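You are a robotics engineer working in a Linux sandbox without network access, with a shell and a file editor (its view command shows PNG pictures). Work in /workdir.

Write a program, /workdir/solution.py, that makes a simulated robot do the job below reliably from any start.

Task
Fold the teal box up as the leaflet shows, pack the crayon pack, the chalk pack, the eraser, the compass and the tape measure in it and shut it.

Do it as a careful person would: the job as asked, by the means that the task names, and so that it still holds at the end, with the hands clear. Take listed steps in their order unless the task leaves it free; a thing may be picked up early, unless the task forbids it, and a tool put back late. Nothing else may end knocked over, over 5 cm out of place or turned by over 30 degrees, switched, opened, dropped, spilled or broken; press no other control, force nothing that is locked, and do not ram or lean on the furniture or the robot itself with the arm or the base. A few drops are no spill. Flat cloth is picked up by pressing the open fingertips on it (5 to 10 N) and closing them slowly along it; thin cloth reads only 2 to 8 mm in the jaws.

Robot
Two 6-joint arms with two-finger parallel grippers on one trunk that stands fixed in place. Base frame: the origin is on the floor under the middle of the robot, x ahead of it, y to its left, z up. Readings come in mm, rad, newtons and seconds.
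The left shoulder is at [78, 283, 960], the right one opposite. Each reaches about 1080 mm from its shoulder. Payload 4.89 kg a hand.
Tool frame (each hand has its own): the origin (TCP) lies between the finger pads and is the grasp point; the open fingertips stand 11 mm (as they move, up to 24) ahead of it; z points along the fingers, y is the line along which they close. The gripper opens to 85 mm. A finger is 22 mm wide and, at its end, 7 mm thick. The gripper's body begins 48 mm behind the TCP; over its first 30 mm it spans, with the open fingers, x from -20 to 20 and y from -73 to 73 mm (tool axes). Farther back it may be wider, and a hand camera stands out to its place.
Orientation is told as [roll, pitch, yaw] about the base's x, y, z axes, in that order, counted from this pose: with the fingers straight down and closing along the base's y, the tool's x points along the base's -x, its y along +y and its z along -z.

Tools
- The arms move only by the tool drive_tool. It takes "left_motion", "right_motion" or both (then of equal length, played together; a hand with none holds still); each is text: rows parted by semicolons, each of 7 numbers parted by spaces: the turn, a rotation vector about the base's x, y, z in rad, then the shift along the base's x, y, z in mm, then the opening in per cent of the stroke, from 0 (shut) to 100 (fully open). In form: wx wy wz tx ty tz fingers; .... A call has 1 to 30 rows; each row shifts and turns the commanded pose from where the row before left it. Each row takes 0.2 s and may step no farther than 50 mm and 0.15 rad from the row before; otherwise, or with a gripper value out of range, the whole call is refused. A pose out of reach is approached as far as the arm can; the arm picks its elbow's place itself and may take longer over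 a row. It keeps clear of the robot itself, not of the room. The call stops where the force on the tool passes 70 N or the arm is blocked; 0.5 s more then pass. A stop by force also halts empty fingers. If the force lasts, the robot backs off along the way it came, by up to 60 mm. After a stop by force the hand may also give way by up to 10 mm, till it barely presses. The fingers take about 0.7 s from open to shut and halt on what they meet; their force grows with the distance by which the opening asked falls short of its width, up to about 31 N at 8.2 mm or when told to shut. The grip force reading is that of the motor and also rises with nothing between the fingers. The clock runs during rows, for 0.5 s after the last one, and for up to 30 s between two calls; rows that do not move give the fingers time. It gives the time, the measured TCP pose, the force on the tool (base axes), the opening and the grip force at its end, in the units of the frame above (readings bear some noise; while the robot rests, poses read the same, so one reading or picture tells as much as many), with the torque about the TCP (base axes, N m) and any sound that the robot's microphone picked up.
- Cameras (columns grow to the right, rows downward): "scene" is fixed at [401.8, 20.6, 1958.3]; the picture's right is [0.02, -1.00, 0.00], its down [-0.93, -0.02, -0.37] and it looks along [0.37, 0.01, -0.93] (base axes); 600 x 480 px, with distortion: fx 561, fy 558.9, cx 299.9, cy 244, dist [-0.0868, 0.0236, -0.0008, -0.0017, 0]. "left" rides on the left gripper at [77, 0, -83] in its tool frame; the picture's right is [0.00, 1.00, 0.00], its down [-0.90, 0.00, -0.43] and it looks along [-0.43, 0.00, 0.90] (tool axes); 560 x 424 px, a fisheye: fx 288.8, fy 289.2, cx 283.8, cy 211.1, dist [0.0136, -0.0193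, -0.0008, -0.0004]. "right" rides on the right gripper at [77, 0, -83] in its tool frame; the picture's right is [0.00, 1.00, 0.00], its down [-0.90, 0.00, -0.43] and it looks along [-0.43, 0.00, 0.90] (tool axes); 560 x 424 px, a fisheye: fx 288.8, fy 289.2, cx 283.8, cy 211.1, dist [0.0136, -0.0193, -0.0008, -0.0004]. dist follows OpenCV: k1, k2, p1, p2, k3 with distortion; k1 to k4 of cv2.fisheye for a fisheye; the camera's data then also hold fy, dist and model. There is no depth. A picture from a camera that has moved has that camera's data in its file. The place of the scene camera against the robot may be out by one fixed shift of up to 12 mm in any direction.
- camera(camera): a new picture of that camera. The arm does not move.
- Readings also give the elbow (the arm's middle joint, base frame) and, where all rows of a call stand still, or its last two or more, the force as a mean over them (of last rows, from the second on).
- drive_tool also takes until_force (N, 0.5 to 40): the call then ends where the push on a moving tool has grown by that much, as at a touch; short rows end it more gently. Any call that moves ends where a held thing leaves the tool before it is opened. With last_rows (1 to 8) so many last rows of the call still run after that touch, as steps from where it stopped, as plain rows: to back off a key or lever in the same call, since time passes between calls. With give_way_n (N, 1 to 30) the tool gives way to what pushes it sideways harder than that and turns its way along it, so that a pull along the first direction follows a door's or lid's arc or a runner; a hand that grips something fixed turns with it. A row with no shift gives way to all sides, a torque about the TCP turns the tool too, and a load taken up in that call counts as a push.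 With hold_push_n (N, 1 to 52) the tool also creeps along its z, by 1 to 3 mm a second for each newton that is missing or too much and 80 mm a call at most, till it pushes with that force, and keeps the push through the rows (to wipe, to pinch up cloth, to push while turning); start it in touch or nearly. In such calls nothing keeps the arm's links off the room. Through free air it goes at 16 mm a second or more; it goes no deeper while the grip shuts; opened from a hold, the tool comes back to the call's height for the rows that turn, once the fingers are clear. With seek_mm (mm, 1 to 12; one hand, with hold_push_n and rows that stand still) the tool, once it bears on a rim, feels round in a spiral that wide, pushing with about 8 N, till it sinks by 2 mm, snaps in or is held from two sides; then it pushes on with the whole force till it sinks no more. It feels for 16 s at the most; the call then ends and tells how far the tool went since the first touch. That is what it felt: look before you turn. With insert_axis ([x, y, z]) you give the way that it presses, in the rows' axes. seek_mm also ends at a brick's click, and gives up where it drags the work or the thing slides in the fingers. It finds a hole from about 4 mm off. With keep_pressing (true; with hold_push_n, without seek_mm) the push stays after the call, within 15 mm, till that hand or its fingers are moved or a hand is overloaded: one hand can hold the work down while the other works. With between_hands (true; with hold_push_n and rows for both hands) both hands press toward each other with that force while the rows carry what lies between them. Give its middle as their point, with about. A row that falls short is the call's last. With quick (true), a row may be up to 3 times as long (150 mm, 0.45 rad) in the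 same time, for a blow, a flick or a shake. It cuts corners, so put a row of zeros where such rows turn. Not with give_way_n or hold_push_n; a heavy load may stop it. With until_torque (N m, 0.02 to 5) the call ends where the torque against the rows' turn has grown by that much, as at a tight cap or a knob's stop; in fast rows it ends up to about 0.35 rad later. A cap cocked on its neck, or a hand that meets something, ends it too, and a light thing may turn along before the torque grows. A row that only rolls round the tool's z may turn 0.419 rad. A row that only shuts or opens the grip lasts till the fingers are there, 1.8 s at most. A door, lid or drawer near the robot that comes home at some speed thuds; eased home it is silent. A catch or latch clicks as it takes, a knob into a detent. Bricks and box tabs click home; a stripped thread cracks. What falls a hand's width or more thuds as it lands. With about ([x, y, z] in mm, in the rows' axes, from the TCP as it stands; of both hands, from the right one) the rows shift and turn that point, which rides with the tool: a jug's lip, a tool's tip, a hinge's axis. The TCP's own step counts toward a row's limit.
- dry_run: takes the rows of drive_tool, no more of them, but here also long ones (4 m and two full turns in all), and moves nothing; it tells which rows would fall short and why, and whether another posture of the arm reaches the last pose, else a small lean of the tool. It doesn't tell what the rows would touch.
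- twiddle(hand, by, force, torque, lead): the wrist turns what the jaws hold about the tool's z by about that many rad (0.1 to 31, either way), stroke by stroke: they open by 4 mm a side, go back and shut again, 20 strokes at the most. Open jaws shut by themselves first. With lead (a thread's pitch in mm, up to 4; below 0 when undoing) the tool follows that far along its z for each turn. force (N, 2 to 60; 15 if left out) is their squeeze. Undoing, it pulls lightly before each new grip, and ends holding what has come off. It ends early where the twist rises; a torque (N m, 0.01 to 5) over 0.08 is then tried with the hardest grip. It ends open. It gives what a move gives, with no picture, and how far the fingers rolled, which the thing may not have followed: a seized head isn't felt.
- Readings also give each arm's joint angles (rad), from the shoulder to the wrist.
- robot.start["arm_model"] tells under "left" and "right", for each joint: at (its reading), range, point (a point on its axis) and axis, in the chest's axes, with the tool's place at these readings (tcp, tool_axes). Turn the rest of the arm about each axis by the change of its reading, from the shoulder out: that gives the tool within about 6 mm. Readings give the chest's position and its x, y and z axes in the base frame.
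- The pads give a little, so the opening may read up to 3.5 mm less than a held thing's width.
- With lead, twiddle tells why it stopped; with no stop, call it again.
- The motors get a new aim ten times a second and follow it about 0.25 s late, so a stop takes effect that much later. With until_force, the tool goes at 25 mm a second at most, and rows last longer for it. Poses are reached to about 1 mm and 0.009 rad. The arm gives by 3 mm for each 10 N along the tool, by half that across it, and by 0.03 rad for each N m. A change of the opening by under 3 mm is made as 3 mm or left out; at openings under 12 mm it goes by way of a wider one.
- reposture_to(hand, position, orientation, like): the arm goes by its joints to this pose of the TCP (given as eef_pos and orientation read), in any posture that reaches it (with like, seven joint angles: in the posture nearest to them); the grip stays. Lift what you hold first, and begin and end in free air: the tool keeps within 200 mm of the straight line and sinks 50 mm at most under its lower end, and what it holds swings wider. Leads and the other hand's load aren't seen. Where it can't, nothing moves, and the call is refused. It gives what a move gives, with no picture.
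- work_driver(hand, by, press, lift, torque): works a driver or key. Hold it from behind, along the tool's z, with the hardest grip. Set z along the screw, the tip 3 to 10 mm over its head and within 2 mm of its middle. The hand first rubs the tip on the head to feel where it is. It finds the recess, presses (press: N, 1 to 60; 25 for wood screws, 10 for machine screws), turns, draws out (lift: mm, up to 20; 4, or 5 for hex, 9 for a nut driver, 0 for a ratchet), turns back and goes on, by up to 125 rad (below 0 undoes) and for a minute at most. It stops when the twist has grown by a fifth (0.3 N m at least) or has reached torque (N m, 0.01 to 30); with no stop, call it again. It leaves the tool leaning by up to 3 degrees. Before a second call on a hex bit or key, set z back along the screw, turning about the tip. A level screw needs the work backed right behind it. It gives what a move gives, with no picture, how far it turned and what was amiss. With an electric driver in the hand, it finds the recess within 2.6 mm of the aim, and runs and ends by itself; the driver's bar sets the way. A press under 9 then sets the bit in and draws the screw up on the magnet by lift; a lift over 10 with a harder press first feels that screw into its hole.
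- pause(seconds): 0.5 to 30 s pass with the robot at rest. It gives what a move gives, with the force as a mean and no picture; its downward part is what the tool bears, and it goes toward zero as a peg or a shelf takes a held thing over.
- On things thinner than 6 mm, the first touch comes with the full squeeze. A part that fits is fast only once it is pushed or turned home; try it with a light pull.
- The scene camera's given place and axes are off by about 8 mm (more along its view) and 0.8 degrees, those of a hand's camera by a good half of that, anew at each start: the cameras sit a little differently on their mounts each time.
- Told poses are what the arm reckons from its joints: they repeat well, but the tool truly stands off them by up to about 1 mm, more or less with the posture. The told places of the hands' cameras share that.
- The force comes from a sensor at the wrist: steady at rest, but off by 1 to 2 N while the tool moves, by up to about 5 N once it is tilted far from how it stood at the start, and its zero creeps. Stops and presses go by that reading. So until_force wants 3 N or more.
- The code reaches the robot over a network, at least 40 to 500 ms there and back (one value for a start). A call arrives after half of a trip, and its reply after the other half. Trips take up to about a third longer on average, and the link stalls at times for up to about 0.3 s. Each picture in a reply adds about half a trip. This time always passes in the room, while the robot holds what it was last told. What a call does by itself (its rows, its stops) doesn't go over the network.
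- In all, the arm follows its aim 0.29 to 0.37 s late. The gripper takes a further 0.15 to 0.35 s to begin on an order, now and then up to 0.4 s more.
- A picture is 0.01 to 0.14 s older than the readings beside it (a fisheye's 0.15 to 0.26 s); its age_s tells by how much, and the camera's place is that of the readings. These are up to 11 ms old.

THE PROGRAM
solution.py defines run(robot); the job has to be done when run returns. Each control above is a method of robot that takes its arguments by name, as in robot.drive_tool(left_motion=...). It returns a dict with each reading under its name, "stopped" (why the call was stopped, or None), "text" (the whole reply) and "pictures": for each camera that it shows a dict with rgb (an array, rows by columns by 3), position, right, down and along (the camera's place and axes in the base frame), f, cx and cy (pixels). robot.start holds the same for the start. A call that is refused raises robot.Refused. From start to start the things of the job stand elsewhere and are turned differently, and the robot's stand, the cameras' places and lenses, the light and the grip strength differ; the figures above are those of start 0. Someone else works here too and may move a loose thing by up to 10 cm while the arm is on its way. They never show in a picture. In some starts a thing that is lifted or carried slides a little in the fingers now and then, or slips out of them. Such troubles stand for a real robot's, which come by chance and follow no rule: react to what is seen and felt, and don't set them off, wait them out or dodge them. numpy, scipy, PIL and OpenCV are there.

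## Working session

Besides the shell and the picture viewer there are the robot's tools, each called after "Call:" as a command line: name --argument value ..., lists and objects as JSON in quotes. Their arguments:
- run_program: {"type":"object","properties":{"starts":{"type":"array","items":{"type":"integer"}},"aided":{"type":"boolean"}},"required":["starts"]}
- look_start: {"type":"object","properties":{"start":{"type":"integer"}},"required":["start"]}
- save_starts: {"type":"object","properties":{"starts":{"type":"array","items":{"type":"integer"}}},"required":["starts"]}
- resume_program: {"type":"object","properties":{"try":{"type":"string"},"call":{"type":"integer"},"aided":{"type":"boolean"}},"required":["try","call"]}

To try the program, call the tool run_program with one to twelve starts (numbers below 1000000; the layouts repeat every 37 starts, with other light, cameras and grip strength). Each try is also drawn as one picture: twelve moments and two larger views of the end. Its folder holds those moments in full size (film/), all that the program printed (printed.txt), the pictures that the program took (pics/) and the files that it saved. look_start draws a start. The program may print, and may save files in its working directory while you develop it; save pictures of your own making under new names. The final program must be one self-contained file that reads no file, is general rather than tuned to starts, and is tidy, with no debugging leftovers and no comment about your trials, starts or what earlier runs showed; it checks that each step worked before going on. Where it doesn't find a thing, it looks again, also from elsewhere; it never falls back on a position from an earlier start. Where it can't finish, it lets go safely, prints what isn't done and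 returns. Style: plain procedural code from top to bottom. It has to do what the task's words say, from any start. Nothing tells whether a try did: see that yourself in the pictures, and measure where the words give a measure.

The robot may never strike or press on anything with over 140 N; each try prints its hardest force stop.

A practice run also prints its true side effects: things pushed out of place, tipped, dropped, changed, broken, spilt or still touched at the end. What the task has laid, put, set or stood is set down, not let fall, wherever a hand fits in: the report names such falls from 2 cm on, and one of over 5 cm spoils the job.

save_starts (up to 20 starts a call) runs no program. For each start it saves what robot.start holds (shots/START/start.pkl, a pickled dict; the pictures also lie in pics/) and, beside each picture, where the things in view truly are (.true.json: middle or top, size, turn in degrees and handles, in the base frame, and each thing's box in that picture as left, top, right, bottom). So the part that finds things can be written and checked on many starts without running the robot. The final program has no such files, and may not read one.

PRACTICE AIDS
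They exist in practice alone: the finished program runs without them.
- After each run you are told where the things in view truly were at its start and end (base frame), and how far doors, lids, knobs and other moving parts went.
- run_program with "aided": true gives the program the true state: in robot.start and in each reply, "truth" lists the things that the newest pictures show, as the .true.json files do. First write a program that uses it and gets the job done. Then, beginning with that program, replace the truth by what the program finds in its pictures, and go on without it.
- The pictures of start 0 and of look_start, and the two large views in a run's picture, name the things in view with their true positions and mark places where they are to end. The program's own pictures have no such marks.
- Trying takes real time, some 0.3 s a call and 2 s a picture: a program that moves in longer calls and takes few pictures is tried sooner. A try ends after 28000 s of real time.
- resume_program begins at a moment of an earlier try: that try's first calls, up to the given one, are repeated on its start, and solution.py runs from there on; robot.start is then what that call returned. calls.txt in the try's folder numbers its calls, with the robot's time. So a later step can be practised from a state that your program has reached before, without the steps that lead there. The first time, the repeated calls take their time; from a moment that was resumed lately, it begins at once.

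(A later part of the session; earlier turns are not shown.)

Call:
run_program --starts '[74,76,77,78,79,80,85,86,87,89,90,91]'

```text
start 74: the program ran to its end; ended at 925 s after 390 calls; force stops 0; side effects: none; picture: runs/075_start74/film.png
truly, at the start (base frame, mm): teal box middle [842.0, 27.0, 741.0], turned 31.0 degrees; crayon pack middle [929.0, 495.0, 749.0], turned 7.0 degrees; teal box inside top [841.0, 29.0, 743.0], turned 31.0 degrees; chalk pack middle [896.0, 356.0, 750.0], turned 9.0 degrees; eraser middle [905.0, -220.0, 748.0], turned -157.0 degrees; compass middle [943.0, -292.0, 748.0], turned 55.0 degrees; tape measure middle [814.0, -341.0, 749.0], turned 179.0 degrees; teal box lid flap middle [695.0, 274.0, 741.0], turned to 0.0 degrees (shut 90.0, open 0.0); teal box left lid wing middle [641.0, 139.0, 741.0], turned to 0.0 degrees (shut 90.0, open 0.0); teal box lid middle [741.0, 196.0, 741.0], turned to -0.0 degrees (shut 90.0, open 0.0); teal box left front ear middle [787.0, -125.0, 741.0], turned to -0.0 degrees (shut 90.0, open 0.0); teal box left side middle [734.0, -37.0, 741.0], turned to 0.0 degrees (shut 90.0, open 0.0); teal box right lid wing middle [839.0, 258.0, 741.0], turned to 0.0 degrees (shut 90.0, open 0.0); teal box left back ear middle [683.0, 49.0, 741.0], turned to 0.0 degrees (shut 90.0, open 0.0); teal box back wall middle [790.0, 114.0, 741.0], turned to -0.0 degrees (shut 90.0, open 0.0)
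truly, at the end (base frame, mm): teal box middle [786.0, -30.0, 741.0], turned -1.0 degrees; crayon pack middle [748.0, 15.0, 752.0], turned -1.0 degrees; teal box inside top [786.0, -29.0, 743.0], turned -1.0 degrees; chalk pack middle [752.0, -44.0, 753.0], turned -1.0 degrees; eraser middle [770.0, -78.0, 751.0], turned -1.0 degrees; compass middle [829.0, 11.0, 751.0], turned 69.0 degrees; tape measure middle [836.0, -42.0, 752.0], turned 133.0 degrees
truly, parts that move: teal box lid flap turns from 90 (shut) to 0 (open) degrees: 0 at the start, 0 to 106.1 on the way, 86.2 at the end; teal box left lid wing turns from 90 (shut) to 0 (open) degrees: 0 at the start, -3.6 to 157.2 on the way, 92.8 at the end; teal box lid turns from 90 (shut) to 0 (open) degrees: -0 at the start, -0.4 to 93.2 on the way, 93.2 at the end; teal box left front ear turns from 90 (shut) to 0 (open) degrees: -0 at the start, -37.9 to 151.1 on the way, 89.6 at the end; teal box left side turns from 90 (shut) to 0 (open) degrees: 0 at the start, -2.5 to 149 on the way, 90.3 at the end; teal box right lid wing turns from 90 (shut) to 0 (open) degrees: 0 at the start, 0 to 159.8 on the way, 94.1 at the end; teal box left back ear turns from 90 (shut) to 0 (open) degrees: 0 at the start, -37.9 to 150.1 on the way, 89.4 at the end; teal box back wall turns from 90 (shut) to 0 (open) degrees: -0 at the start, -0.9 to 90.5 on the way, 87.4 at the end
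The box is folded, packed and shut.

start 76: the program ran to its end; ended at 1052 s after 541 calls; force stops 0; side effects: none; picture: runs/075_start76/film.png
truly, at the start (base frame, mm): teal box middle [796.0, -122.0, 741.0], turned -6.0 degrees; crayon pack middle [852.0, 254.0, 749.0], turned 144.0 degrees; teal box inside top [796.0, -120.0, 743.0], turned -6.0 degrees; chalk pack middle [758.0, 390.0, 750.0], turned 110.0 degrees; eraser middle [770.0, -340.0, 748.0], turned -81.0 degrees; compass middle [643.0, -378.0, 748.0], turned -165.0 degrees; tape measure middle [839.0, -396.0, 749.0], turned -157.0 degrees; teal box left front ear middle [660.0, -210.0, 741.0], turned to -0.0 degrees (shut 90.0, open 0.0); teal box inner wall middle [779.0, -276.0, 741.0], turned to -0.0 degrees (shut 90.0, open 0.0); teal box wall top middle [782.0, -249.0, 741.0], turned to -0.0 degrees (shut 90.0, open 0.0); teal box front wall middle [785.0, -222.0, 741.0], turned to -0.0 degrees (shut 90.0, open 0.0); teal box left lid wing middle [703.0, 89.0, 741.0], turned to 0.0 degrees (shut 90.0, open 0.0); teal box left side middle [671.0, -108.0, 741.0], turned to 0.0 degrees (shut 90.0, open 0.0); teal box left back ear middle [682.0, -8.0, 741.0], turned to 0.0 degrees (shut 90.0, open 0.0); teal box lid flap middle [828.0, 164.0, 741.0], turned to 0.0 degrees (shut 90.0, open 0.0); teal box right front ear middle [910.0, -237.0, 741.0], turned to -0.0 degrees (shut 90.0, open 0.0)
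truly, at the end (base frame, mm): teal box middle [761.0, -89.0, 741.0], turned 0.0 degrees; crayon pack middle [721.0, -41.0, 752.0], turned -179.0 degrees; teal box inside top [761.0, -87.0, 743.0], turned 0.0 degrees; chalk pack middle [729.0, -100.0, 753.0], turned -180.0 degrees; eraser middle [747.0, -137.0, 751.0], turned 0.0 degrees; compass middle [643.0, -378.0, 748.0], turned -165.0 degrees; tape measure middle [802.0, -45.0, 752.0], turned 92.0 degrees
truly, parts that move: teal box left front ear turns from 90 (shut) to 0 (open) degrees: -0 at the start, -47.7 to 150.5 on the way, 89.6 at the end; teal box inner wall turns from 90 (shut) to 0 (open) degrees: -0 at the start, -0 to 139.5 on the way, 86.5 at the end; teal box wall top turns from 90 (shut) to 0 (open) degrees: -0 at the start, -0 to 95.1 on the way, 92.7 at the end; teal box front wall turns from 90 (shut) to 0 (open) degrees: -0 at the start, -0.2 to 90.7 on the way, 89.4 at the end; teal box left lid wing turns from 90 (shut) to 0 (open) degrees: 0 at the start, 0 to 160.4 on the way, 95.4 at the end; teal box left side turns from 90 (shut) to 0 (open) degrees: 0 at the start, 0 to 151.4 on the way, 90 at the end; teal box left back ear turns from 90 (shut) to 0 (open) degrees: 0 at the start, -47.6 to 150.1 on the way, 85.5 at the end; teal box lid flap turns from 90 (shut) to 0 (open) degrees: 0 at the start, 0 to 89 on the way, 41.6 at the end
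Trouble in packing: the tape measure was not found.
Trouble in packing: the tape measure was not found.
Trouble in packing: the tape measure was not found.
Trouble in packing: the tape measure was not found.
Not done: packing; shutting the lid

start 77: the program ran to its end; ended at 902 s after 415 calls; force stops 0; side effects: none; picture: runs/075_start77/film.png
truly, at the start (base frame, mm): teal box middle [812.0, -67.0, 741.0], turned 0.0 degrees; crayon pack middle [844.0, 332.0, 749.0], turned 158.0 degrees; teal box inside top [812.0, -66.0, 743.0], turned 0.0 degrees; chalk pack middle [738.0, 352.0, 750.0], turned -94.0 degrees; eraser middle [911.0, -321.0, 748.0], turned -29.0 degrees; compass middle [814.0, -328.0, 748.0], turned 69.0 degrees; tape measure middle [950.0, -482.0, 749.0], turned -7.0 degrees; teal box left lid wing middle [698.0, 132.0, 741.0], turned to 0.0 degrees (shut 90.0, open 0.0); teal box left front ear middle [686.0, -169.0, 741.0], turned to -0.0 degrees (shut 90.0, open 0.0); teal box left back ear middle [687.0, 33.0, 741.0], turned to 0.0 degrees (shut 90.0, open 0.0); teal box inner wall middle [811.0, -223.0, 741.0], turned to -0.0 degrees (shut 90.0, open 0.0); teal box lid flap middle [813.0, 220.0, 741.0], turned to 0.0 degrees (shut 90.0, open 0.0); teal box lid middle [813.0, 129.0, 741.0], turned to 0.0 degrees (shut 90.0, open 0.0); teal box wall top middle [811.0, -196.0, 741.0], turned to -0.0 degrees (shut 90.0, open 0.0); teal box front wall middle [811.0, -168.0, 741.0], turned to -0.0 degrees (shut 90.0, open 0.0); teal box back wall middle [812.0, 33.0, 741.0], turned to -0.0 degrees (shut 90.0, open 0.0)
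truly, at the end (base frame, mm): teal box middle [782.0, -57.0, 741.0], turned -1.0 degrees; crayon pack middle [743.0, -10.0, 752.0], turned 179.0 degrees; teal box inside top [782.0, -55.0, 743.0], turned -1.0 degrees; chalk pack middle [747.0, -68.0, 753.0], turned -1.0 degrees; eraser middle [765.0, -103.0, 751.0], turned -1.0 degrees; compass middle [824.0, -15.0, 751.0], turned 98.0 degrees; tape measure middle [835.0, -72.0, 752.0], turned -55.0 degrees
truly, parts that move: teal box left lid wing turns from 90 (shut) to 0 (open) degrees: 0 at the start, 0 to 158.8 on the way, 93.6 at the end; teal box left front ear turns from 90 (shut) to 0 (open) degrees: -0 at the start, -27.9 to 153 on the way, 89.6 at the end; teal box left back ear turns from 90 (shut) to 0 (open) degrees: 0 at the start, -27.9 to 149.4 on the way, 89.4 at the end; teal box inner wall turns from 90 (shut) to 0 (open) degrees: -0 at the start, -0 to 137.8 on the way, 89 at the end; teal box lid flap turns from 90 (shut) to 0 (open) degrees: 0 at the start, 0 to 106.1 on the way, 86.6 at the end; teal box lid turns from 90 (shut) to 0 (open) degrees: 0 at the start, -0.4 to 92.8 on the way, 92.8 at the end; teal box wall top turns from 90 (shut) to 0 (open) degrees: -0 at the start, -0 to 92.5 on the way, 90.3 at the end; teal box front wall turns from 90 (shut) to 0 (open) degrees: -0 at the start, -0.2 to 90.7 on the way, 89.4 at the end
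The box is folded, packed and shut.

start 78: the program ran to its end; ended at 800 s after 391 calls; force stops 0; side effects: none; picture: runs/075_start78/film.png
truly, at the start (base frame, mm): teal box middle [782.0, 26.0, 741.0], turned -7.0 degrees; crayon pack middle [870.0, 415.0, 749.0], turned -144.0 degrees; teal box inside top [783.0, 28.0, 743.0], turned -7.0 degrees; chalk pack middle [736.0, 429.0, 750.0], turned -171.0 degrees; eraser middle [711.0, -298.0, 748.0], turned -92.0 degrees; compass middle [789.0, -301.0, 748.0], turned -126.0 degrees; tape measure middle [798.0, -389.0, 749.0], turned -1.0 degrees; teal box left lid wing middle [692.0, 238.0, 741.0], turned to 0.0 degrees (shut 90.0, open 0.0); teal box lid flap middle [817.0, 312.0, 741.0], turned to 0.0 degrees (shut 90.0, open 0.0); teal box lid middle [806.0, 221.0, 741.0], turned to 0.0 degrees (shut 90.0, open 0.0); teal box left back ear middle [670.0, 141.0, 741.0], turned to 0.0 degrees (shut 90.0, open 0.0); teal box left front ear middle [645.0, -60.0, 741.0], turned to -0.0 degrees (shut 90.0, open 0.0); teal box inner wall middle [764.0, -128.0, 741.0], turned to -0.0 degrees (shut 90.0, open 0.0); teal box wall top middle [767.0, -101.0, 741.0], turned to -0.0 degrees (shut 90.0, open 0.0); teal box back wall middle [795.0, 126.0, 741.0], turned to -0.0 degrees (shut 90.0, open 0.0); teal box front wall middle [770.0, -74.0, 741.0], turned to -0.0 degrees (shut 90.0, open 0.0)
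truly, at the end (base frame, mm): teal box middle [785.0, -32.0, 741.0], turned -1.0 degrees; crayon pack middle [746.0, 15.0, 752.0], turned 180.0 degrees; teal box inside top [785.0, -31.0, 743.0], turned -1.0 degrees; chalk pack middle [751.0, -44.0, 753.0], turned 179.0 degrees; eraser middle [771.0, -82.0, 751.0], turned -1.0 degrees; compass middle [825.0, 8.0, 751.0], turned -113.0 degrees; tape measure middle [837.0, -47.0, 752.0], turned -47.0 degrees
truly, parts that move: teal box left lid wing turns from 90 (shut) to 0 (open) degrees: 0 at the start, 0 to 161.1 on the way, 94.9 at the end; teal box lid flap turns from 90 (shut) to 0 (open) degrees: 0 at the start, 0 to 103 on the way, 86.4 at the end; teal box lid turns from 90 (shut) to 0 (open) degrees: 0 at the start, -0.4 to 93 on the way, 93 at the end; teal box left back ear turns from 90 (shut) to 0 (open) degrees: 0 at the start, -36.5 to 148.7 on the way, 89.4 at the end; teal box left front ear turns from 90 (shut) to 0 (open) degrees: -0 at the start, -36.6 to 151 on the way, 89.6 at the end; teal box inner wall turns from 90 (shut) to 0 (open) degrees: -0 at the start, -0 to 137.4 on the way, 87 at the end; teal box wall top turns from 90 (shut) to 0 (open) degrees: -0 at the start, -0 to 95.1 on the way, 92.4 at the end; teal box back wall turns from 90 (shut) to 0 (open) degrees: -0 at the start, -0.6 to 90.5 on the way, 87.4 at the end
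The box is folded, packed and shut.

start 79: the program ran to its end; ended at 883 s after 438 calls; force stops 0; side effects: none; picture: runs/075_start79/film.png
truly, at the start (base frame, mm): teal box middle [760.0, -59.0, 741.0], turned 6.0 degrees; crayon pack middle [838.0, 440.0, 749.0], turned -163.0 degrees; teal box inside top [760.0, -57.0, 743.0], turned 6.0 degrees; chalk pack middle [862.0, 311.0, 750.0], turned 118.0 degrees; eraser middle [732.0, -388.0, 748.0], turned 163.0 degrees; compass middle [852.0, -408.0, 748.0], turned -20.0 degrees; tape measure middle [879.0, -280.0, 749.0], turned 11.0 degrees; teal box lid flap middle [730.0, 227.0, 741.0], turned to 0.0 degrees (shut 90.0, open 0.0); teal box left lid wing middle [625.0, 127.0, 741.0], turned to 0.0 degrees (shut 90.0, open 0.0); teal box lid middle [740.0, 137.0, 741.0], turned to 0.0 degrees (shut 90.0, open 0.0); teal box right lid wing middle [854.0, 152.0, 741.0], turned to 0.0 degrees (shut 90.0, open 0.0); teal box back wall middle [750.0, 42.0, 741.0], turned to -0.0 degrees (shut 90.0, open 0.0); teal box left back ear middle [625.0, 28.0, 741.0], turned to 0.0 degrees (shut 90.0, open 0.0); teal box left front ear middle [646.0, -174.0, 741.0], turned to -0.0 degrees (shut 90.0, open 0.0); teal box right back ear middle [874.0, 54.0, 741.0], turned to 0.0 degrees (shut 90.0, open 0.0); teal box inner wall middle [777.0, -213.0, 741.0], turned to -0.0 degrees (shut 90.0, open 0.0)
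truly, at the end (base frame, mm): teal box middle [772.0, -50.0, 741.0], turned -1.0 degrees; crayon pack middle [734.0, -2.0, 752.0], turned 180.0 degrees; teal box inside top [772.0, -48.0, 743.0], turned -1.0 degrees; chalk pack middle [739.0, -61.0, 753.0], turned 179.0 degrees; eraser middle [757.0, -96.0, 751.0], turned 179.0 degrees; compass middle [816.0, -8.0, 751.0], turned 8.0 degrees; tape measure middle [825.0, -64.0, 752.0], turned -50.0 degrees
truly, parts that move: teal box lid flap turns from 90 (shut) to 0 (open) degrees: 0 at the start, 0 to 106.4 on the way, 86 at the end; teal box left lid wing turns from 90 (shut) to 0 (open) degrees: 0 at the start, 0 to 160.2 on the way, 94.6 at the end; teal box lid turns from 90 (shut) to 0 (open) degrees: 0 at the start, -0.4 to 93.4 on the way, 93.4 at the end; teal box right lid wing turns from 90 (shut) to 0 (open) degrees: 0 at the start, 0 to 163.4 on the way, 96.2 at the end; teal box back wall turns from 90 (shut) to 0 (open) degrees: -0 at the start, -0.6 to 90.5 on the way, 87.4 at the end; teal box left back ear turns from 90 (shut) to 0 (open) degrees: 0 at the start, -38.3 to 150.3 on the way, 89.4 at the end; teal box left front ear turns from 90 (shut) to 0 (open) degrees: -0 at the start, -38.3 to 150.6 on the way, 89.6 at the end; teal box right back ear turns from 90 (shut) to 0 (open) degrees: 0 at the start, -40.2 to 147.8 on the way, 89.4 at the end
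The box is folded, packed and shut.

start 80: the program ran to its end; ended at 882 s after 384 calls; force stops 0; side effects: none; picture: runs/075_start80/film.png
truly, at the start (base frame, mm): teal box middle [793.0, -40.0, 741.0], turned 23.0 degrees; crayon pack middle [949.0, 448.0, 749.0], turned 108.0 degrees; teal box inside top [793.0, -39.0, 743.0], turned 23.0 degrees; chalk pack middle [731.0, 447.0, 750.0], turned -179.0 degrees; eraser middle [834.0, -279.0, 748.0], turned 164.0 degrees; compass middle [957.0, -254.0, 748.0], turned -172.0 degrees; tape measure middle [821.0, -354.0, 749.0], turned -135.0 degrees; teal box lid flap middle [681.0, 224.0, 741.0], turned to 0.0 degrees (shut 90.0, open 0.0); teal box lid middle [716.0, 140.0, 741.0], turned to -0.0 degrees (shut 90.0, open 0.0); teal box left lid wing middle [609.0, 98.0, 741.0], turned to 0.0 degrees (shut 90.0, open 0.0); teal box right lid wing middle [821.0, 188.0, 741.0], turned to 0.0 degrees (shut 90.0, open 0.0); teal box left side middle [678.0, -89.0, 741.0], turned to 0.0 degrees (shut 90.0, open 0.0); teal box left front ear middle [718.0, -184.0, 741.0], turned to -0.0 degrees (shut 90.0, open 0.0); teal box back wall middle [754.0, 52.0, 741.0], turned to -0.0 degrees (shut 90.0, open 0.0); teal box left back ear middle [639.0, 3.0, 741.0], turned to 0.0 degrees (shut 90.0, open 0.0); teal box right back ear middle [870.0, 101.0, 741.0], turned to 0.0 degrees (shut 90.0, open 0.0)
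truly, at the end (base frame, mm): teal box middle [783.0, -36.0, 741.0], turned 0.0 degrees; crayon pack middle [742.0, 12.0, 752.0], turned -180.0 degrees; teal box inside top [783.0, -34.0, 743.0], turned 0.0 degrees; chalk pack middle [749.0, -48.0, 753.0], turned -180.0 degrees; eraser middle [768.0, -84.0, 751.0], turned -180.0 degrees; compass middle [825.0, 7.0, 751.0], turned -157.0 degrees; tape measure middle [832.0, -47.0, 752.0], turned -179.0 degrees
truly, parts that move: teal box lid flap turns from 90 (shut) to 0 (open) degrees: 0 at the start, 0 to 104.4 on the way, 85.7 at the end; teal box lid turns from 90 (shut) to 0 (open) degrees: -0 at the start, -0.4 to 93.7 on the way, 93.7 at the end; teal box left lid wing turns from 90 (shut) to 0 (open) degrees: 0 at the start, 0 to 159.3 on the way, 94 at the end; teal box right lid wing turns from 90 (shut) to 0 (open) degrees: 0 at the start, 0 to 162.6 on the way, 95.8 at the end; teal box left side turns from 90 (shut) to 0 (open) degrees: 0 at the start, 0 to 149.4 on the way, 89.8 at the end; teal box left front ear turns from 90 (shut) to 0 (open) degrees: -0 at the start, -39.6 to 150.8 on the way, 89.6 at the end; teal box back wall turns from 90 (shut) to 0 (open) degrees: -0 at the start, -1.1 to 90.5 on the way, 87.5 at the end; teal box left back ear turns from 90 (shut) to 0 (open) degrees: 0 at the start, -39.6 to 149.9 on the way, 89.4 at the end
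The box is folded, packed and shut.

start 85: the program ran to its end; ended at 839 s after 400 calls; force stops 0; side effects: none; picture: runs/075_start85/film.png
truly, at the start (base frame, mm): teal box middle [760.0, -20.0, 741.0], turned -9.0 degrees; crayon pack middle [856.0, 426.0, 749.0], turned -106.0 degrees; teal box inside top [760.0, -18.0, 743.0], turned -9.0 degrees; chalk pack middle [751.0, 361.0, 750.0], turned 177.0 degrees; eraser middle [767.0, -315.0, 748.0], turned 44.0 degrees; compass middle [808.0, -407.0, 748.0], turned 86.0 degrees; tape measure middle [905.0, -232.0, 749.0], turned -60.0 degrees; teal box inner wall middle [736.0, -173.0, 741.0], turned to -0.0 degrees (shut 90.0, open 0.0); teal box left lid wing middle [676.0, 194.0, 741.0], turned to 0.0 degrees (shut 90.0, open 0.0); teal box wall top middle [740.0, -147.0, 741.0], turned to -0.0 degrees (shut 90.0, open 0.0); teal box left back ear middle [651.0, 98.0, 741.0], turned to 0.0 degrees (shut 90.0, open 0.0); teal box front wall middle [744.0, -120.0, 741.0], turned to -0.0 degrees (shut 90.0, open 0.0); teal box left front ear middle [620.0, -102.0, 741.0], turned to -0.0 degrees (shut 90.0, open 0.0); teal box right front ear middle [868.0, -140.0, 741.0], turned to -0.0 degrees (shut 90.0, open 0.0); teal box left side middle [635.0, -1.0, 741.0], turned to 0.0 degrees (shut 90.0, open 0.0); teal box lid middle [789.0, 174.0, 741.0], turned to 0.0 degrees (shut 90.0, open 0.0)
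truly, at the end (base frame, mm): teal box middle [773.0, -32.0, 741.0], turned -1.0 degrees; crayon pack middle [733.0, 17.0, 752.0], turned 179.0 degrees; teal box inside top [773.0, -30.0, 743.0], turned -1.0 degrees; chalk pack middle [739.0, -42.0, 753.0], turned 179.0 degrees; eraser middle [758.0, -79.0, 751.0], turned 179.0 degrees; compass middle [815.0, 10.0, 751.0], turned 115.0 degrees; tape measure middle [824.0, -45.0, 752.0], turned -120.0 degrees
truly, parts that move: teal box inner wall turns from 90 (shut) to 0 (open) degrees: -0 at the start, -0 to 139.1 on the way, 88 at the end; teal box left lid wing turns from 90 (shut) to 0 (open) degrees: 0 at the start, 0 to 160.1 on the way, 94.4 at the end; teal box wall top turns from 90 (shut) to 0 (open) degrees: -0 at the start, -0 to 95 on the way, 92 at the end; teal box left back ear turns from 90 (shut) to 0 (open) degrees: 0 at the start, -43.6 to 150.6 on the way, 89.4 at the end; teal box front wall turns from 90 (shut) to 0 (open) degrees: -0 at the start, -0 to 90.7 on the way, 89.4 at the end; teal box left front ear turns from 90 (shut) to 0 (open) degrees: -0 at the start, -43.7 to 152.1 on the way, 89.6 at the end; teal box right front ear turns from 90 (shut) to 0 (open) degrees: -0 at the start, -33 to 151.7 on the way, 89.6 at the end; teal box left side turns from 90 (shut) to 0 (open) degrees: 0 at the start, 0 to 150.4 on the way, 89.8 at the end
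The box is folded, packed and shut.

start 86: the program ran to its end; ended at 791 s after 398 calls; force stops 0; side effects: none; picture: runs/075_start86/film.png
truly, at the start (base frame, mm): teal box middle [758.0, -63.0, 741.0], turned -2.0 degrees; crayon pack middle [749.0, 420.0, 749.0], turned 14.0 degrees; teal box inside top [758.0, -61.0, 743.0], turned -2.0 degrees; chalk pack middle [786.0, 318.0, 750.0], turned -123.0 degrees; eraser middle [860.0, -424.0, 748.0], turned 168.0 degrees; compass middle [809.0, -337.0, 748.0], turned -22.0 degrees; tape measure middle [673.0, -312.0, 749.0], turned -57.0 degrees; teal box left front ear middle [629.0, -162.0, 741.0], turned to -0.0 degrees (shut 90.0, open 0.0); teal box inner wall middle [753.0, -218.0, 741.0], turned to -0.0 degrees (shut 90.0, open 0.0); teal box wall top middle [754.0, -191.0, 741.0], turned to -0.0 degrees (shut 90.0, open 0.0); teal box left lid wing middle [648.0, 140.0, 741.0], turned to 0.0 degrees (shut 90.0, open 0.0); teal box front wall middle [755.0, -164.0, 741.0], turned to -0.0 degrees (shut 90.0, open 0.0); teal box left back ear middle [635.0, 41.0, 741.0], turned to 0.0 degrees (shut 90.0, open 0.0); teal box left side middle [632.0, -59.0, 741.0], turned to 0.0 degrees (shut 90.0, open 0.0); teal box lid flap middle [766.0, 224.0, 741.0], turned to 0.0 degrees (shut 90.0, open 0.0); teal box lid middle [763.0, 133.0, 741.0], turned to 0.0 degrees (shut 90.0, open 0.0)
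truly, at the end (base frame, mm): teal box middle [750.0, -85.0, 741.0], turned 1.0 degrees; crayon pack middle [711.0, -38.0, 752.0], turned 0.0 degrees; teal box inside top [750.0, -83.0, 743.0], turned 1.0 degrees; chalk pack middle [716.0, -97.0, 753.0], turned -179.0 degrees; eraser middle [735.0, -131.0, 751.0], turned -179.0 degrees; compass middle [791.0, -42.0, 751.0], turned 9.0 degrees; tape measure middle [802.0, -96.0, 752.0], turned -115.0 degrees; teal box left front ear middle [678.0, -159.0, 766.0], turned to 89.6 degrees (shut 90.0, open 0.0)
truly, parts that move: teal box left front ear turns from 90 (shut) to 0 (open) degrees: -0 at the start, -28.7 to 151.3 on the way, 89.6 at the end; teal box inner wall turns from 90 (shut) to 0 (open) degrees: -0 at the start, -0 to 138.4 on the way, 86.7 at the end; teal box wall top turns from 90 (shut) to 0 (open) degrees: -0 at the start, -0 to 95 on the way, 92.5 at the end; teal box left lid wing turns from 90 (shut) to 0 (open) degrees: 0 at the start, 0 to 159.5 on the way, 94 at the end; teal box front wall turns from 90 (shut) to 0 (open) degrees: -0 at the start, -0.2 to 90.6 on the way, 89.4 at the end; teal box left back ear turns from 90 (shut) to 0 (open) degrees: 0 at the start, -28.7 to 148.6 on the way, 89.4 at the end; teal box left side turns from 90 (shut) to 0 (open) degrees: 0 at the start, 0 to 146.9 on the way, 89.7 at the end; teal box lid flap turns from 90 (shut) to 0 (open) degrees: 0 at the start, 0 to 109.9 on the way, 86.3 at the end
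The box is folded, packed and shut.

start 87: the program ran to its end; ended at 886 s after 398 calls; force stops 0; side effects: none; picture: runs/075_start87/film.png
truly, at the start (base frame, mm): teal box middle [802.0, -86.0, 741.0], turned -15.0 degrees; crayon pack middle [840.0, 432.0, 749.0], turned 133.0 degrees; teal box inside top [802.0, -84.0, 743.0], turned -15.0 degrees; chalk pack middle [702.0, 296.0, 750.0], turned 61.0 degrees; eraser middle [782.0, -374.0, 748.0], turned -37.0 degrees; compass middle [961.0, -472.0, 748.0], turned 77.0 degrees; tape measure middle [923.0, -298.0, 749.0], turned 31.0 degrees; teal box left lid wing middle [744.0, 137.0, 741.0], turned to 0.0 degrees (shut 90.0, open 0.0); teal box left back ear middle [708.0, 44.0, 741.0], turned to 0.0 degrees (shut 90.0, open 0.0); teal box lid middle [854.0, 104.0, 741.0], turned to 0.0 degrees (shut 90.0, open 0.0); teal box left side middle [681.0, -52.0, 741.0], turned to 0.0 degrees (shut 90.0, open 0.0); teal box inner wall middle [761.0, -235.0, 741.0], turned to -0.0 degrees (shut 90.0, open 0.0); teal box lid flap middle [879.0, 191.0, 741.0], turned to 0.0 degrees (shut 90.0, open 0.0); teal box back wall middle [829.0, 12.0, 741.0], turned to -0.0 degrees (shut 90.0, open 0.0); teal box wall top middle [768.0, -209.0, 741.0], turned to -0.0 degrees (shut 90.0, open 0.0); teal box front wall middle [775.0, -183.0, 741.0], turned to -0.0 degrees (shut 90.0, open 0.0)
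truly, at the end (base frame, mm): teal box middle [782.0, -81.0, 741.0], turned -1.0 degrees; crayon pack middle [743.0, -33.0, 752.0], turned 179.0 degrees; teal box inside top [782.0, -79.0, 743.0], turned -1.0 degrees; chalk pack middle [748.0, -91.0, 753.0], turned -1.0 degrees; eraser middle [767.0, -129.0, 751.0], turned -1.0 degrees; compass middle [824.0, -39.0, 751.0], turned 106.0 degrees; tape measure middle [835.0, -95.0, 752.0], turned -30.0 degrees
truly, parts that move: teal box left lid wing turns from 90 (shut) to 0 (open) degrees: 0 at the start, 0 to 159.7 on the way, 94.2 at the end; teal box left back ear turns from 90 (shut) to 0 (open) degrees: 0 at the start, -46.8 to 149.7 on the way, 89.4 at the end; teal box lid turns from 90 (shut) to 0 (open) degrees: 0 at the start, -0.4 to 93.1 on the way, 93.1 at the end; teal box left side turns from 90 (shut) to 0 (open) degrees: 0 at the start, 0 to 151.2 on the way, 89.8 at the end; teal box inner wall turns from 90 (shut) to 0 (open) degrees: -0 at the start, -0 to 138.8 on the way, 86.5 at the end; teal box lid flap turns from 90 (shut) to 0 (open) degrees: 0 at the start, 0 to 104.9 on the way, 86.3 at the end; teal box back wall turns from 90 (shut) to 0 (open) degrees: -0 at the start, -0.9 to 90.5 on the way, 87.4 at the end; teal box wall top turns from 90 (shut) to 0 (open) degrees: -0 at the start, -0 to 95.1 on the way, 92.9 at the end
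The box is folded, packed and shut.

start 89: the program ran to its end; ended at 846 s after 387 calls; force stops 0; side effects: none; picture: runs/075_start89/film.png
truly, at the start (base frame, mm): teal box middle [772.0, -36.0, 741.0], turned 18.0 degrees; crayon pack middle [714.0, 339.0, 749.0], turned -24.0 degrees; teal box inside top [772.0, -35.0, 743.0], turned 18.0 degrees; chalk pack middle [857.0, 415.0, 750.0], turned -174.0 degrees; eraser middle [719.0, -295.0, 748.0], turned -93.0 degrees; compass middle [756.0, -404.0, 748.0], turned -100.0 degrees; tape measure middle [860.0, -289.0, 749.0], turned -3.0 degrees; teal box lid flap middle [686.0, 238.0, 741.0], turned to 0.0 degrees (shut 90.0, open 0.0); teal box lid middle [713.0, 151.0, 741.0], turned to 0.0 degrees (shut 90.0, open 0.0); teal box left front ear middle [684.0, -172.0, 741.0], turned to -0.0 degrees (shut 90.0, open 0.0); teal box right lid wing middle [822.0, 188.0, 741.0], turned to 0.0 degrees (shut 90.0, open 0.0); teal box left lid wing middle [602.0, 119.0, 741.0], turned to 0.0 degrees (shut 90.0, open 0.0); teal box back wall middle [742.0, 60.0, 741.0], turned to -0.0 degrees (shut 90.0, open 0.0); teal box inner wall middle [819.0, -184.0, 741.0], turned to -0.0 degrees (shut 90.0, open 0.0); teal box wall top middle [811.0, -159.0, 741.0], turned to -0.0 degrees (shut 90.0, open 0.0); teal box right back ear middle [862.0, 97.0, 741.0], turned to 0.0 degrees (shut 90.0, open 0.0)
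truly, at the end (base frame, mm): teal box middle [783.0, -69.0, 741.0], turned -1.0 degrees; crayon pack middle [744.0, -23.0, 752.0], turned -1.0 degrees; teal box inside top [783.0, -67.0, 743.0], turned -1.0 degrees; chalk pack middle [748.0, -81.0, 753.0], turned 179.0 degrees; eraser middle [767.0, -117.0, 751.0], turned 0.0 degrees; compass middle [825.0, -28.0, 751.0], turned -70.0 degrees; tape measure middle [835.0, -86.0, 752.0], turned -64.0 degrees
truly, parts that move: teal box lid flap turns from 90 (shut) to 0 (open) degrees: 0 at the start, 0 to 111.6 on the way, 86.6 at the end; teal box lid turns from 90 (shut) to 0 (open) degrees: 0 at the start, -0.4 to 93 on the way, 93 at the end; teal box left front ear turns from 90 (shut) to 0 (open) degrees: -0 at the start, -33.5 to 150.6 on the way, 89.6 at the end; teal box right lid wing turns from 90 (shut) to 0 (open) degrees: 0 at the start, 0 to 162.2 on the way, 95.9 at the end; teal box left lid wing turns from 90 (shut) to 0 (open) degrees: 0 at the start, 0 to 159.3 on the way, 94.2 at the end; teal box back wall turns from 90 (shut) to 0 (open) degrees: -0 at the start, -0.5 to 90.5 on the way, 87.4 at the end; teal box inner wall turns from 90 (shut) to 0 (open) degrees: -0 at the start, -0 to 136.8 on the way, 86.7 at the end; teal box wall top turns from 90 (shut) to 0 (open) degrees: -0 at the start, -0 to 95 on the way, 92.5 at the end
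The box is folded, packed and shut.

start 90: the program ran to its end; ended at 863 s after 410 calls; force stops 0; side effects: none; picture: runs/075_start90/film.png
truly, at the start (base frame, mm): teal box middle [803.0, -35.0, 741.0], turned 0.0 degrees; crayon pack middle [672.0, 319.0, 749.0], turned -142.0 degrees; teal box inside top [803.0, -33.0, 743.0], turned 0.0 degrees; chalk pack middle [846.0, 365.0, 750.0], turned 144.0 degrees; eraser middle [908.0, -332.0, 748.0], turned 81.0 degrees; compass middle [836.0, -458.0, 748.0], turned 109.0 degrees; tape measure middle [744.0, -441.0, 749.0], turned -62.0 degrees; teal box left lid wing middle [688.0, 165.0, 741.0], turned to 0.0 degrees (shut 90.0, open 0.0); teal box left front ear middle [677.0, -137.0, 741.0], turned to -0.0 degrees (shut 90.0, open 0.0); teal box left back ear middle [678.0, 66.0, 741.0], turned to 0.0 degrees (shut 90.0, open 0.0); teal box lid flap middle [804.0, 253.0, 741.0], turned to 0.0 degrees (shut 90.0, open 0.0); teal box lid middle [804.0, 162.0, 741.0], turned to 0.0 degrees (shut 90.0, open 0.0); teal box inner wall middle [803.0, -190.0, 741.0], turned to 0.0 degrees (shut 90.0, open 0.0); teal box left side middle [677.0, -34.0, 741.0], turned to 0.0 degrees (shut 90.0, open 0.0); teal box back wall middle [803.0, 66.0, 741.0], turned to -0.0 degrees (shut 90.0, open 0.0); teal box wall top middle [803.0, -163.0, 741.0], turned to -0.0 degrees (shut 90.0, open 0.0)
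truly, at the end (base frame, mm): teal box middle [785.0, -42.0, 741.0], turned -1.0 degrees; crayon pack middle [745.0, 7.0, 752.0], turned 180.0 degrees; teal box inside top [785.0, -41.0, 743.0], turned -1.0 degrees; chalk pack middle [751.0, -52.0, 753.0], turned 179.0 degrees; eraser middle [770.0, -90.0, 751.0], turned 179.0 degrees; compass middle [827.0, -2.0, 751.0], turned 138.0 degrees; tape measure middle [836.0, -56.0, 752.0], turned -106.0 degrees
truly, parts that move: teal box left lid wing turns from 90 (shut) to 0 (open) degrees: 0 at the start, 0 to 160.1 on the way, 94.4 at the end; teal box left front ear turns from 90 (shut) to 0 (open) degrees: -0 at the start, -45.7 to 151.5 on the way, 89.6 at the end; teal box left back ear turns from 90 (shut) to 0 (open) degrees: 0 at the start, -45.6 to 149.7 on the way, 89.4 at the end; teal box lid flap turns from 90 (shut) to 0 (open) degrees: 0 at the start, 0 to 103.7 on the way, 86.3 at the end; teal box lid turns from 90 (shut) to 0 (open) degrees: 0 at the start, -0.3 to 93 on the way, 93 at the end; teal box inner wall turns from 90 (shut) to 0 (open) degrees: 0 at the start, 0 to 139.3 on the way, 87.2 at the end; teal box left side turns from 90 (shut) to 0 (open) degrees: 0 at the start, 0 to 150.9 on the way, 90.4 at the end; teal box back wall turns from 90 (shut) to 0 (open) degrees: -0 at the start, -0.5 to 90.5 on the way, 87.4 at the end
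The box is folded, packed and shut.

start 91: the program ran to its end; ended at 992 s after 411 calls; force stops 0; side effects: none; picture: runs/075_start91/film.png
truly, at the start (base frame, mm): teal box middle [825.0, -159.0, 741.0], turned 18.0 degrees; crayon pack middle [790.0, 380.0, 749.0], turned -155.0 degrees; teal box inside top [824.0, -158.0, 743.0], turned 18.0 degrees; chalk pack middle [837.0, 260.0, 750.0], turned -77.0 degrees; eraser middle [700.0, -374.0, 748.0], turned 106.0 degrees; compass middle [921.0, -453.0, 748.0], turned 88.0 degrees; tape measure middle [954.0, -344.0, 749.0], turned 161.0 degrees; teal box left lid wing middle [653.0, -6.0, 741.0], turned to 0.0 degrees (shut 90.0, open 0.0); teal box left front ear middle [737.0, -296.0, 741.0], turned to -0.0 degrees (shut 90.0, open 0.0); teal box lid flap middle [735.0, 114.0, 741.0], turned to 0.0 degrees (shut 90.0, open 0.0); teal box left side middle [705.0, -198.0, 741.0], turned to 0.0 degrees (shut 90.0, open 0.0); teal box lid middle [763.0, 27.0, 741.0], turned to 0.0 degrees (shut 90.0, open 0.0); teal box left back ear middle [674.0, -103.0, 741.0], turned to 0.0 degrees (shut 90.0, open 0.0); teal box front wall middle [856.0, -255.0, 741.0], turned to -0.0 degrees (shut 90.0, open 0.0); teal box wall top middle [864.0, -281.0, 741.0], turned to -0.0 degrees (shut 90.0, open 0.0); teal box back wall middle [793.0, -64.0, 741.0], turned to -0.0 degrees (shut 90.0, open 0.0)
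truly, at the end (base frame, mm): teal box middle [782.0, -120.0, 741.0], turned -1.0 degrees; crayon pack middle [745.0, -73.0, 752.0], turned 179.0 degrees; teal box inside top [782.0, -118.0, 743.0], turned -1.0 degrees; chalk pack middle [748.0, -132.0, 753.0], turned -1.0 degrees; eraser middle [766.0, -166.0, 751.0], turned 179.0 degrees; compass middle [824.0, -79.0, 751.0], turned 117.0 degrees; tape measure middle [833.0, -132.0, 752.0], turned 115.0 degrees; teal box left front ear middle [709.0, -192.0, 766.0], turned to 89.6 degrees (shut 90.0, open 0.0)
truly, parts that move: teal box left lid wing turns from 90 (shut) to 0 (open) degrees: 0 at the start, 0 to 158.8 on the way, 94.5 at the end; teal box left front ear turns from 90 (shut) to 0 (open) degrees: -0 at the start, -29.2 to 151.7 on the way, 89.6 at the end; teal box lid flap turns from 90 (shut) to 0 (open) degrees: 0 at the start, 0 to 113.8 on the way, 86.4 at the end; teal box left side turns from 90 (shut) to 0 (open) degrees: 0 at the start, 0 to 147 on the way, 89.6 at the end; teal box lid turns from 90 (shut) to 0 (open) degrees: 0 at the start, -0.3 to 93.3 on the way, 93.3 at the end; teal box left back ear turns from 90 (shut) to 0 (open) degrees: 0 at the start, -29.1 to 149.7 on the way, 89.4 at the end; teal box front wall turns from 90 (shut) to 0 (open) degrees: -0 at the start, -0.2 to 90.7 on the way, 89.4 at the end; teal box wall top turns from 90 (shut) to 0 (open) degrees: -0 at the start, -0 to 95.1 on the way, 91.9 at the end
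The box is folded, packed and shut.
```

```bash
cd /workdir && ls runs/075_start76 runs/075_start76/pics | head -150 && cat runs/075_start76/printed.txt && wc -l src/*.py && cat src/*pack*.py
```

```text
runs/075_start76:
calls.txt
film
film.png
pics
printed.txt
solution.py

runs/075_start76/pics:
000_left.json
000_left.png
000_right.json
000_right.png
000_scene.json
000_scene.png
002_scene.json
002_scene.png
005_right.json
005_right.png
007_right.json
007_right.png
010_right.json
010_right.png
012_right.json
012_right.png
017_left.json
017_left.png
020_left.json
020_left.png
023_left.json
023_left.png
025_left.json
025_left.png
037_right.json
037_right.png
046_right.json
046_right.png
060_right.json
060_right.png
071_right.json
071_right.png
083_right.json
083_right.png
094_right.json
094_right.png
111_right.json
111_right.png
124_left.json
124_left.png
140_left.json
140_left.png
153_right.json
153_right.png
159_right.json
159_right.png
172_right.json
172_right.png
181_right.json
181_right.png
188_right.json
188_right.png
240_right.json
240_right.png
247_left.json
247_left.png
259_left.json
259_left.png
268_left.json
268_left.png
280_left.json
280_left.png
289_left.json
289_left.png
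300_left.json
300_left.png
308_left.json
308_left.png
313_right.json
313_right.png
317_left.json
317_left.png
319_left.json
319_left.png
321_left.json
321_left.png
331_left.json
331_left.png
334_left.json
334_left.png
336_left.json
336_left.png
338_left.json
338_left.png
348_left.json
348_left.png
352_right.json
352_right.png
354_right.json
354_right.png
356_right.json
356_right.png
366_right.json
366_right.png
369_right.json
369_right.png
371_right.json
371_right.png
373_right.json
373_right.png
380_right.json
380_right.png
382_right.json
382_right.png
384_right.json
384_right.png
386_right.json
386_right.png
395_scene.json
395_scene.png
397_right.json
397_right.png
399_right.json
399_right.png
401_right.json
401_right.png
403_right.json
403_right.png
415_right.json
415_right.png
417_right.json
417_right.png
419_right.json
419_right.png
421_right.json
421_right.png
434_right.json
434_right.png
436_right.json
436_right.png
438_right.json
438_right.png
440_right.json
440_right.png
448_scene.json
448_scene.png
450_right.json
450_right.png
452_right.json
452_right.png
454_right.json
Trouble in packing: the tape measure was not found.
Trouble in packing: the tape measure was not found.
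Trouble in packing: the tape measure was not found.
Trouble in packing: the tape measure was not found.
Not done: packing; shutting the lid
   43 src/a_head.py
  171 src/b_shapes.py
  155 src/c_see.py
  200 src/d_move.py
  143 src/e_look.py
  320 src/f_fold.py
  315 src/g_pack.py
  111 src/h_shut.py
   82 src/i_run.py
 1540 total
# ---------------------------------------------------------------- packing

# Where in the box each thing goes, lengthwise along u.
BERTHS = {"crayon pack": (-39, 45), "chalk pack": (-33, -13), "eraser": (-14, -48), "compass": (42, 41),
          "tape measure": (52, -13)}


def berth(q, du=0, dv=0, turned=0):
    rot, origin = frame(S.box)
    u, v = BERTHS[q["name"]]
    x, y, _ = origin + rot @ (u * S.flip + du, v + dv, 0)
    return place(q["name"], x, y, S.box["yaw"] + turned, 3.0, q["lie"])


def slack(q):
    """How far a thing keeps inside the space that the lid, its wings and its flap will leave."""
    rot, origin = frame(S.box)
    u, v, z = ((body(q) - origin) @ rot).T
    return np.min([90 - abs(u), v + 63, 71 - v, 50 - z])


def inside(q):
    return q is not None and slack(q) > -2


def obstacles(but=None):
    points = np.vstack([rim_points(S.box), bodies(but)])
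    return points[points[:, 2] > TABLE + 5]


def room(stop, points):
    """How far the gripper, with its camera, keeps from the points at a waypoint."""
    x, y, z = ((points - stop[0]) @ stop[1]).T
    up = 22 - z
    half = np.interp(up, [32, 38, 95, 105], [11, 20, 20, 45])
    wide = stop[2] / 2 + np.interp(up, [0, 25, 38, 45, 72], [7, 11, 21, 28, 42])
    return np.max([abs(y) - wide, -x - half, x - half - 65 * (up > 85), -up], axis=0).min()


def skyline(a, b, but=None):
    """The height of the tallest obstacle near the way between two places."""
    points = obstacles(but)
    near = np.linalg.norm(points[:, None, :2] - np.linspace(a[:2], b[:2], 15), axis=2).min(1) < 90
    return points[near, 2].max(initial=TABLE + 20) - TABLE


def alike(q):
    """The poses in which a thing lies just as it does in this one."""
    turns = [Rotation.from_matrix(frame(q)[0] @ turn(Z * a)) for a in range(0, 360, 15 if is_round(q) else 180)]
    return [{**q, **dict(zip(("yaw", "pitch", "roll"), r.as_euler("ZYX", degrees=True)))} for r in turns]


def readings(q):
    """A block that leans far over can be taken as lying flat or as standing on its side."""
    if is_round(dict(q, lie=0)) or abs(q["roll"]) < 25:
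        return [q]
    rot, origin = frame(q)
    over = dict(q, lie=1 - q["lie"], roll=q["roll"] - 90 * np.sign(q["roll"]))
    x, y, z = origin + (rot[:, 2] * size(q)[2] - frame(over)[0][:, 2] * size(over)[2]) / 2
    return sorted([q, dict(over, x=x, y=y, z=z - TABLE)], key=lambda reading: reading["lie"])


def too_tall(q):
    return size(q)[2] > 40


def grips(q):
    """The ways to grip a thing: turned on it, off its middle by a share, leaning, and how far above its underside."""
    ways = [(0, 0)]
    if not is_round(q):
        ways += [(0, share) for share in (-0.18, -0.09, 0.09, 0.18)]
        ways += [(90, share) for share in (-0.35, 0, 0.35) if size(q)[0] < 70]
    return [(across, off, pitch, rise) for across, off in ways for pitch in range(-30, 31, 6) for rise in (2, 7, 11)]


def holding(q, grip, play=0):
    """The waypoint at which the jaws stand round a thing, with that much play."""
    across, off, pitch, rise = grip
    length, width = size(q)[1::-1] if across else size(q)[:2]
    point = turn(Z * across) @ (off * length, 0, max(rise, size(q)[2] - 22) + 11 * abs(sin(pitch)))
    return *tip(point, turn(Z * across) @ turn(V * pitch) @ DOWN, width, q=q)[:2], width + play


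def ease(hand, q, grip, points):
    """How well a grip suits, by room, reach and the turn of the wrist. Below 0 it can't be done."""
    stop = point, axes, width = holding(q, grip, 6)
    corners = np.array([(11, width / 2 + 7, 0), (20, width / 2 + 42, -72), (102, 40, -105)]) + Z * ahead(width - 6)
    lowest = point[2] - TABLE - (corners @ abs(axes[2])).max()
    free, reach, turned = room(stop, points), spare(hand, point, axes), abs(twist(hand, stop))
    barred = free < 0 or reach < -50 or lowest < min(3, q["z"]) + 0.5
    return 11 + min(free, 8) + min(reach - 15, 0) / 8 - turned / 90 - 20 * barred - 99 * (turned > 135)


def easiest(hand, poses, grip, points):
    return max(((ease(hand, q, grip, points), q) for q in poses), key=lambda pair: pair[0])


def choose_way(q, goal, margin=0):
    """The hand, the thing's pose and the grip that suit it here and at the goal; None if there is no room."""
    points, here, there, ways = obstacles(q["name"]), alike(q), alike(goal), []
    for hand in HANDS:
        for grip in grips(q):
            start, seen = easiest(hand, here, grip, points)
            if start > 0 and room(holding(seen, grip, 6), points) >= margin:
                cost = abs(grip[1]) * 12 + abs(grip[2]) / 12 + grip[3] / 2 + q["y"] * (hand == "right") / 100
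                ways.append((start + easiest(hand, there, grip, points)[0] - cost, (hand, seen, grip)))
    return max(ways, key=lambda way: way[0], default=(0, None))[1]


def spot_in_box(hand, q, grip, anywhere):
    """The best free spot about the thing's berth, or anywhere in the box; None if there is none."""
    rest, points, spots = bodies(q["name"]), obstacles(q["name"]), []
    steps = range(-120, 121, 5) if anywhere else range(-8, 9, 2)
    turns = [0, 90] if anywhere and not is_round(q) else [0]
    for spot in (berth(q, du, dv, turned) for du in steps for dv in steps for turned in turns):
        margins = np.array([slack(spot), gap(spot, rest)])
        if margins.min() > 0:
            fits, spot = easiest(hand, alike(spot), grip, points)
            if fits > 0:
                spots.append((min(fits, 14) + np.minimum(margins, 3).sum() - apart(spot, berth(q)) / 2, spot))
    return max(spots, key=lambda spot: spot[0], default=(0, None))[1]


def spot_on_table(hand, q, grip):
    """A free spot well away from the box, within the stretch of the table on which the things lay."""
    def worth(spot):
        away = min(gap(spot, rest), clearance(S.box, ELBOW_ROOM, body(spot)), 35)
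        return away - apart(spot, q) / 50 + min(spare(hand, frame(spot)[1] + Z * 25, DOWN), 0) / 4

    rest = bodies(q["name"])
    xs, ys = np.linspace(*S.stretch, 24).T
    spot = max((place(q["name"], x, y, lie=q["lie"]) for x in xs[1::4] for y in ys), key=worth)
    if too_tall(q):
        # Set down aslant, it settles on its broad face.
        spot.update(roll=40.0, z=6.0)
    return easiest(hand, alike(spot), grip, obstacles(q["name"]))[1]


def plan_move(q, margin, anywhere=False):
    """The hand, the thing's pose, the grip and the spot for its next move; None if there is no room for that."""
    way = next(filter(None, (choose_way(each, berth(each), margin) for each in readings(q))), None)
    spot = way and (spot_on_table(*way) if too_tall(way[1]) else spot_in_box(*way, anywhere))
    return spot and (*way, spot)


def inspect(guess):
    """Look for a thing round a place, and measure it from straight above; None if it is not there."""
    hand = HANDS[bool(guess["y"] < 0)]
    park(other(hand))
    above = np.array([guess["x"], guess["y"], TABLE + 205])
    axes = turn(Z * (80 if hand == "left" else -80)) @ DOWN
    for q in sightings(view(hand, (above, DOWN, 0), 150), guess, 140):
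        above = np.array([q["x"], q["y"], TABLE]) - 62 * axes[:, 0]
        above[2] += max(115, skyline(above, frame(q)[1]) + 60)
        q = measure([view(hand, (above + side * axes[:, 1], axes, 0), 150 * (side < 0)) for side in (-25, 25)], q)
        if q:
            return q
    return None


def take_stock(name=None):
    """Look over the whole table for the named thing and for all that are not in the box."""
    park()
    scene = snap("scene")
    for each, q in S.things.items():
        if each == name or not inside(q):
            S.things[each] = survey(scene, each) or q


def locate(name):
    """Find a thing where it was last seen, or else where the scene camera shows it, or else anywhere."""
    q = S.things[name] and inspect(S.things[name])
    if not q:
        take_stock(name)
        for guess in filter(None, [S.things[name], *(place(name, 800, y) for y in range(-500, 501, 200))]):
            q = inspect(guess)
            if q:
                break
        else:
            raise Trouble(f"the {name} was not found")
    S.things[name] = q
    return q


def held(hand, q, grip):
    return abs(S.reply[hand + "_opening"] - holding(q, grip)[2]) < 5


def pick(hand, q, grip):
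    """Grip a thing. Tells whether it is in the jaws."""
    park(other(hand))
    play = 6 + np.clip(2 * room(holding(q, grip, 6), obstacles(q["name"])) - 2, 0, 8)
    stop = eased(hand, holding(q, grip, play))
    travel(hand, backed(stop, 70), skyline(S.aim[hand][0], stop[0]) + 60)
    go(hand, *[backed(stop, 55)] * 3)
    settle(hand)
    blocked = go(hand, stop, until_force=8)
    # A neighbour may stop the fingers short, and yet deep enough for a grip.
    if not blocked or backed(S.aim[hand], -ahead(stop[2]))[0][2] < TABLE + q["z"] + size(q)[2] - 5:
        go(hand, *[(*S.aim[hand][:2], 0)] * 3)
        if held(hand, q, grip):
            return True
        go(hand, (*S.aim[hand][:2], stop[2]))
    go(hand, backed(S.aim[hand], 70))
    return False


def put(hand, q, grip, goal):
    """Carry what the hand holds to the goal and set it down. It stays in the hand if the box has no room for it."""
    point, axes, width = holding(goal, grip)
    hang = max(holding(p, grip)[0][2] - body(p)[:, 2].min() for p in (q, goal))
    S.carrying = True
    travel(hand, (point, axes, 0), skyline(S.aim[hand][0], point, q["name"]) + hang + 20, step=30)
    settle(hand)
    if held(hand, q, grip):
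        go(hand, (point - Z * 5, axes, 0), until_force=5)
    S.carrying = False
    at = pose(hand)[0]
    if not held(hand, q, grip):
        S.things[q["name"]] = place(q["name"], *at[:2])
        return False
    if at[2] > point[2] + 12 and inside(goal):
        return False
    S.things[q["name"]] = goal
    go(hand, *[(*S.aim[hand][:2], max(width, S.reply[hand + "_opening"]) + 6)] * 2)
    go(hand, backed(S.aim[hand], 60))
    return True


def check_box(hand):
    """Look into the box; the names of the things that lie in it where they were left."""
    park(other(hand))
    pic, names = look(hand, 0), []
    for name, left in S.things.items():
        q = inside(left) and find_thing(pic, left, 20)
        if q and inside(q) and apart(q, left) < 8:
            names.append(name)
            S.things[name] = left if tilt(left) else q
    return names


def put_away(name):
    """Move a thing to a free spot on the table. Tells whether it could be gripped."""
    q = locate(name)
    way = choose_way(q, q)
    if not way or not pick(*way):
        return False
    S.laid.discard(name)
    put(*way, spot_on_table(*way))
    return True


def make_room(q, margin):
    """Take away a thing that keeps this one from being gripped or from its berth. Tells whether there was one."""
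    for name in reversed(BERTHS):
        if S.things[name] and name != q["name"]:
            neighbour, S.things[name] = S.things[name], None
            helps = plan_move(q, margin)
            S.things[name] = neighbour
            if helps and put_away(name):
                return True
    return False


def pack(name):
    """Put a thing in the box. If it has been moved, slips or does not fit in, find it and take it up again."""
    margin = 0
    for attempt in range(9):
        q = locate(name)
        if inside(q) and name in S.laid and not tilt(q) and apart(q, berth(q)) < 12:
            return
        way = plan_move(q, margin)
        if not way and attempt < 6 and make_room(q, margin):
            check_box(S.front)
            continue
        way = way or plan_move(q, 0, anywhere=True)
        if not way and inside(q):
            S.laid.add(name)
            return
        if not way:
            raise Trouble(f"there is no room to move the {name}")
        hand, q, grip, spot = way
        S.laid.discard(name)
        if not pick(hand, q, grip):
            # The fingers may have met something: the next grip has to leave them more room.
            margin += 2
            take_stock()
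        elif put(hand, q, grip, spot) and inside(spot):
            S.laid.add(name)
        elif held(hand, q, grip):
            put(hand, q, grip, spot_on_table(hand, q, grip))
        if name in check_box(hand) and name in S.laid:
            return
    raise Trouble(f"the {name} could not be put in the box")


def pack_all():
    S.flip = -1 if S.work["y"] > 0 else 1
    for _ in range(5):
        there = check_box(S.front)
        missing = [name for name in BERTHS if name not in there or name not in S.laid]
        if not missing:
            return
        for name in missing:
            pack(name)
    if S.laid != set(BERTHS):
        raise Trouble("not all things are in the box")


def clear_away():
    """Move any thing that has come to lie too near the box back to the side."""
    for name in list(THINGS) * 2:
        if S.things[name] and clearance(S.box, ELBOW_ROOM, body(S.things[name])) < 2:
            put_away(name)
    park()
```

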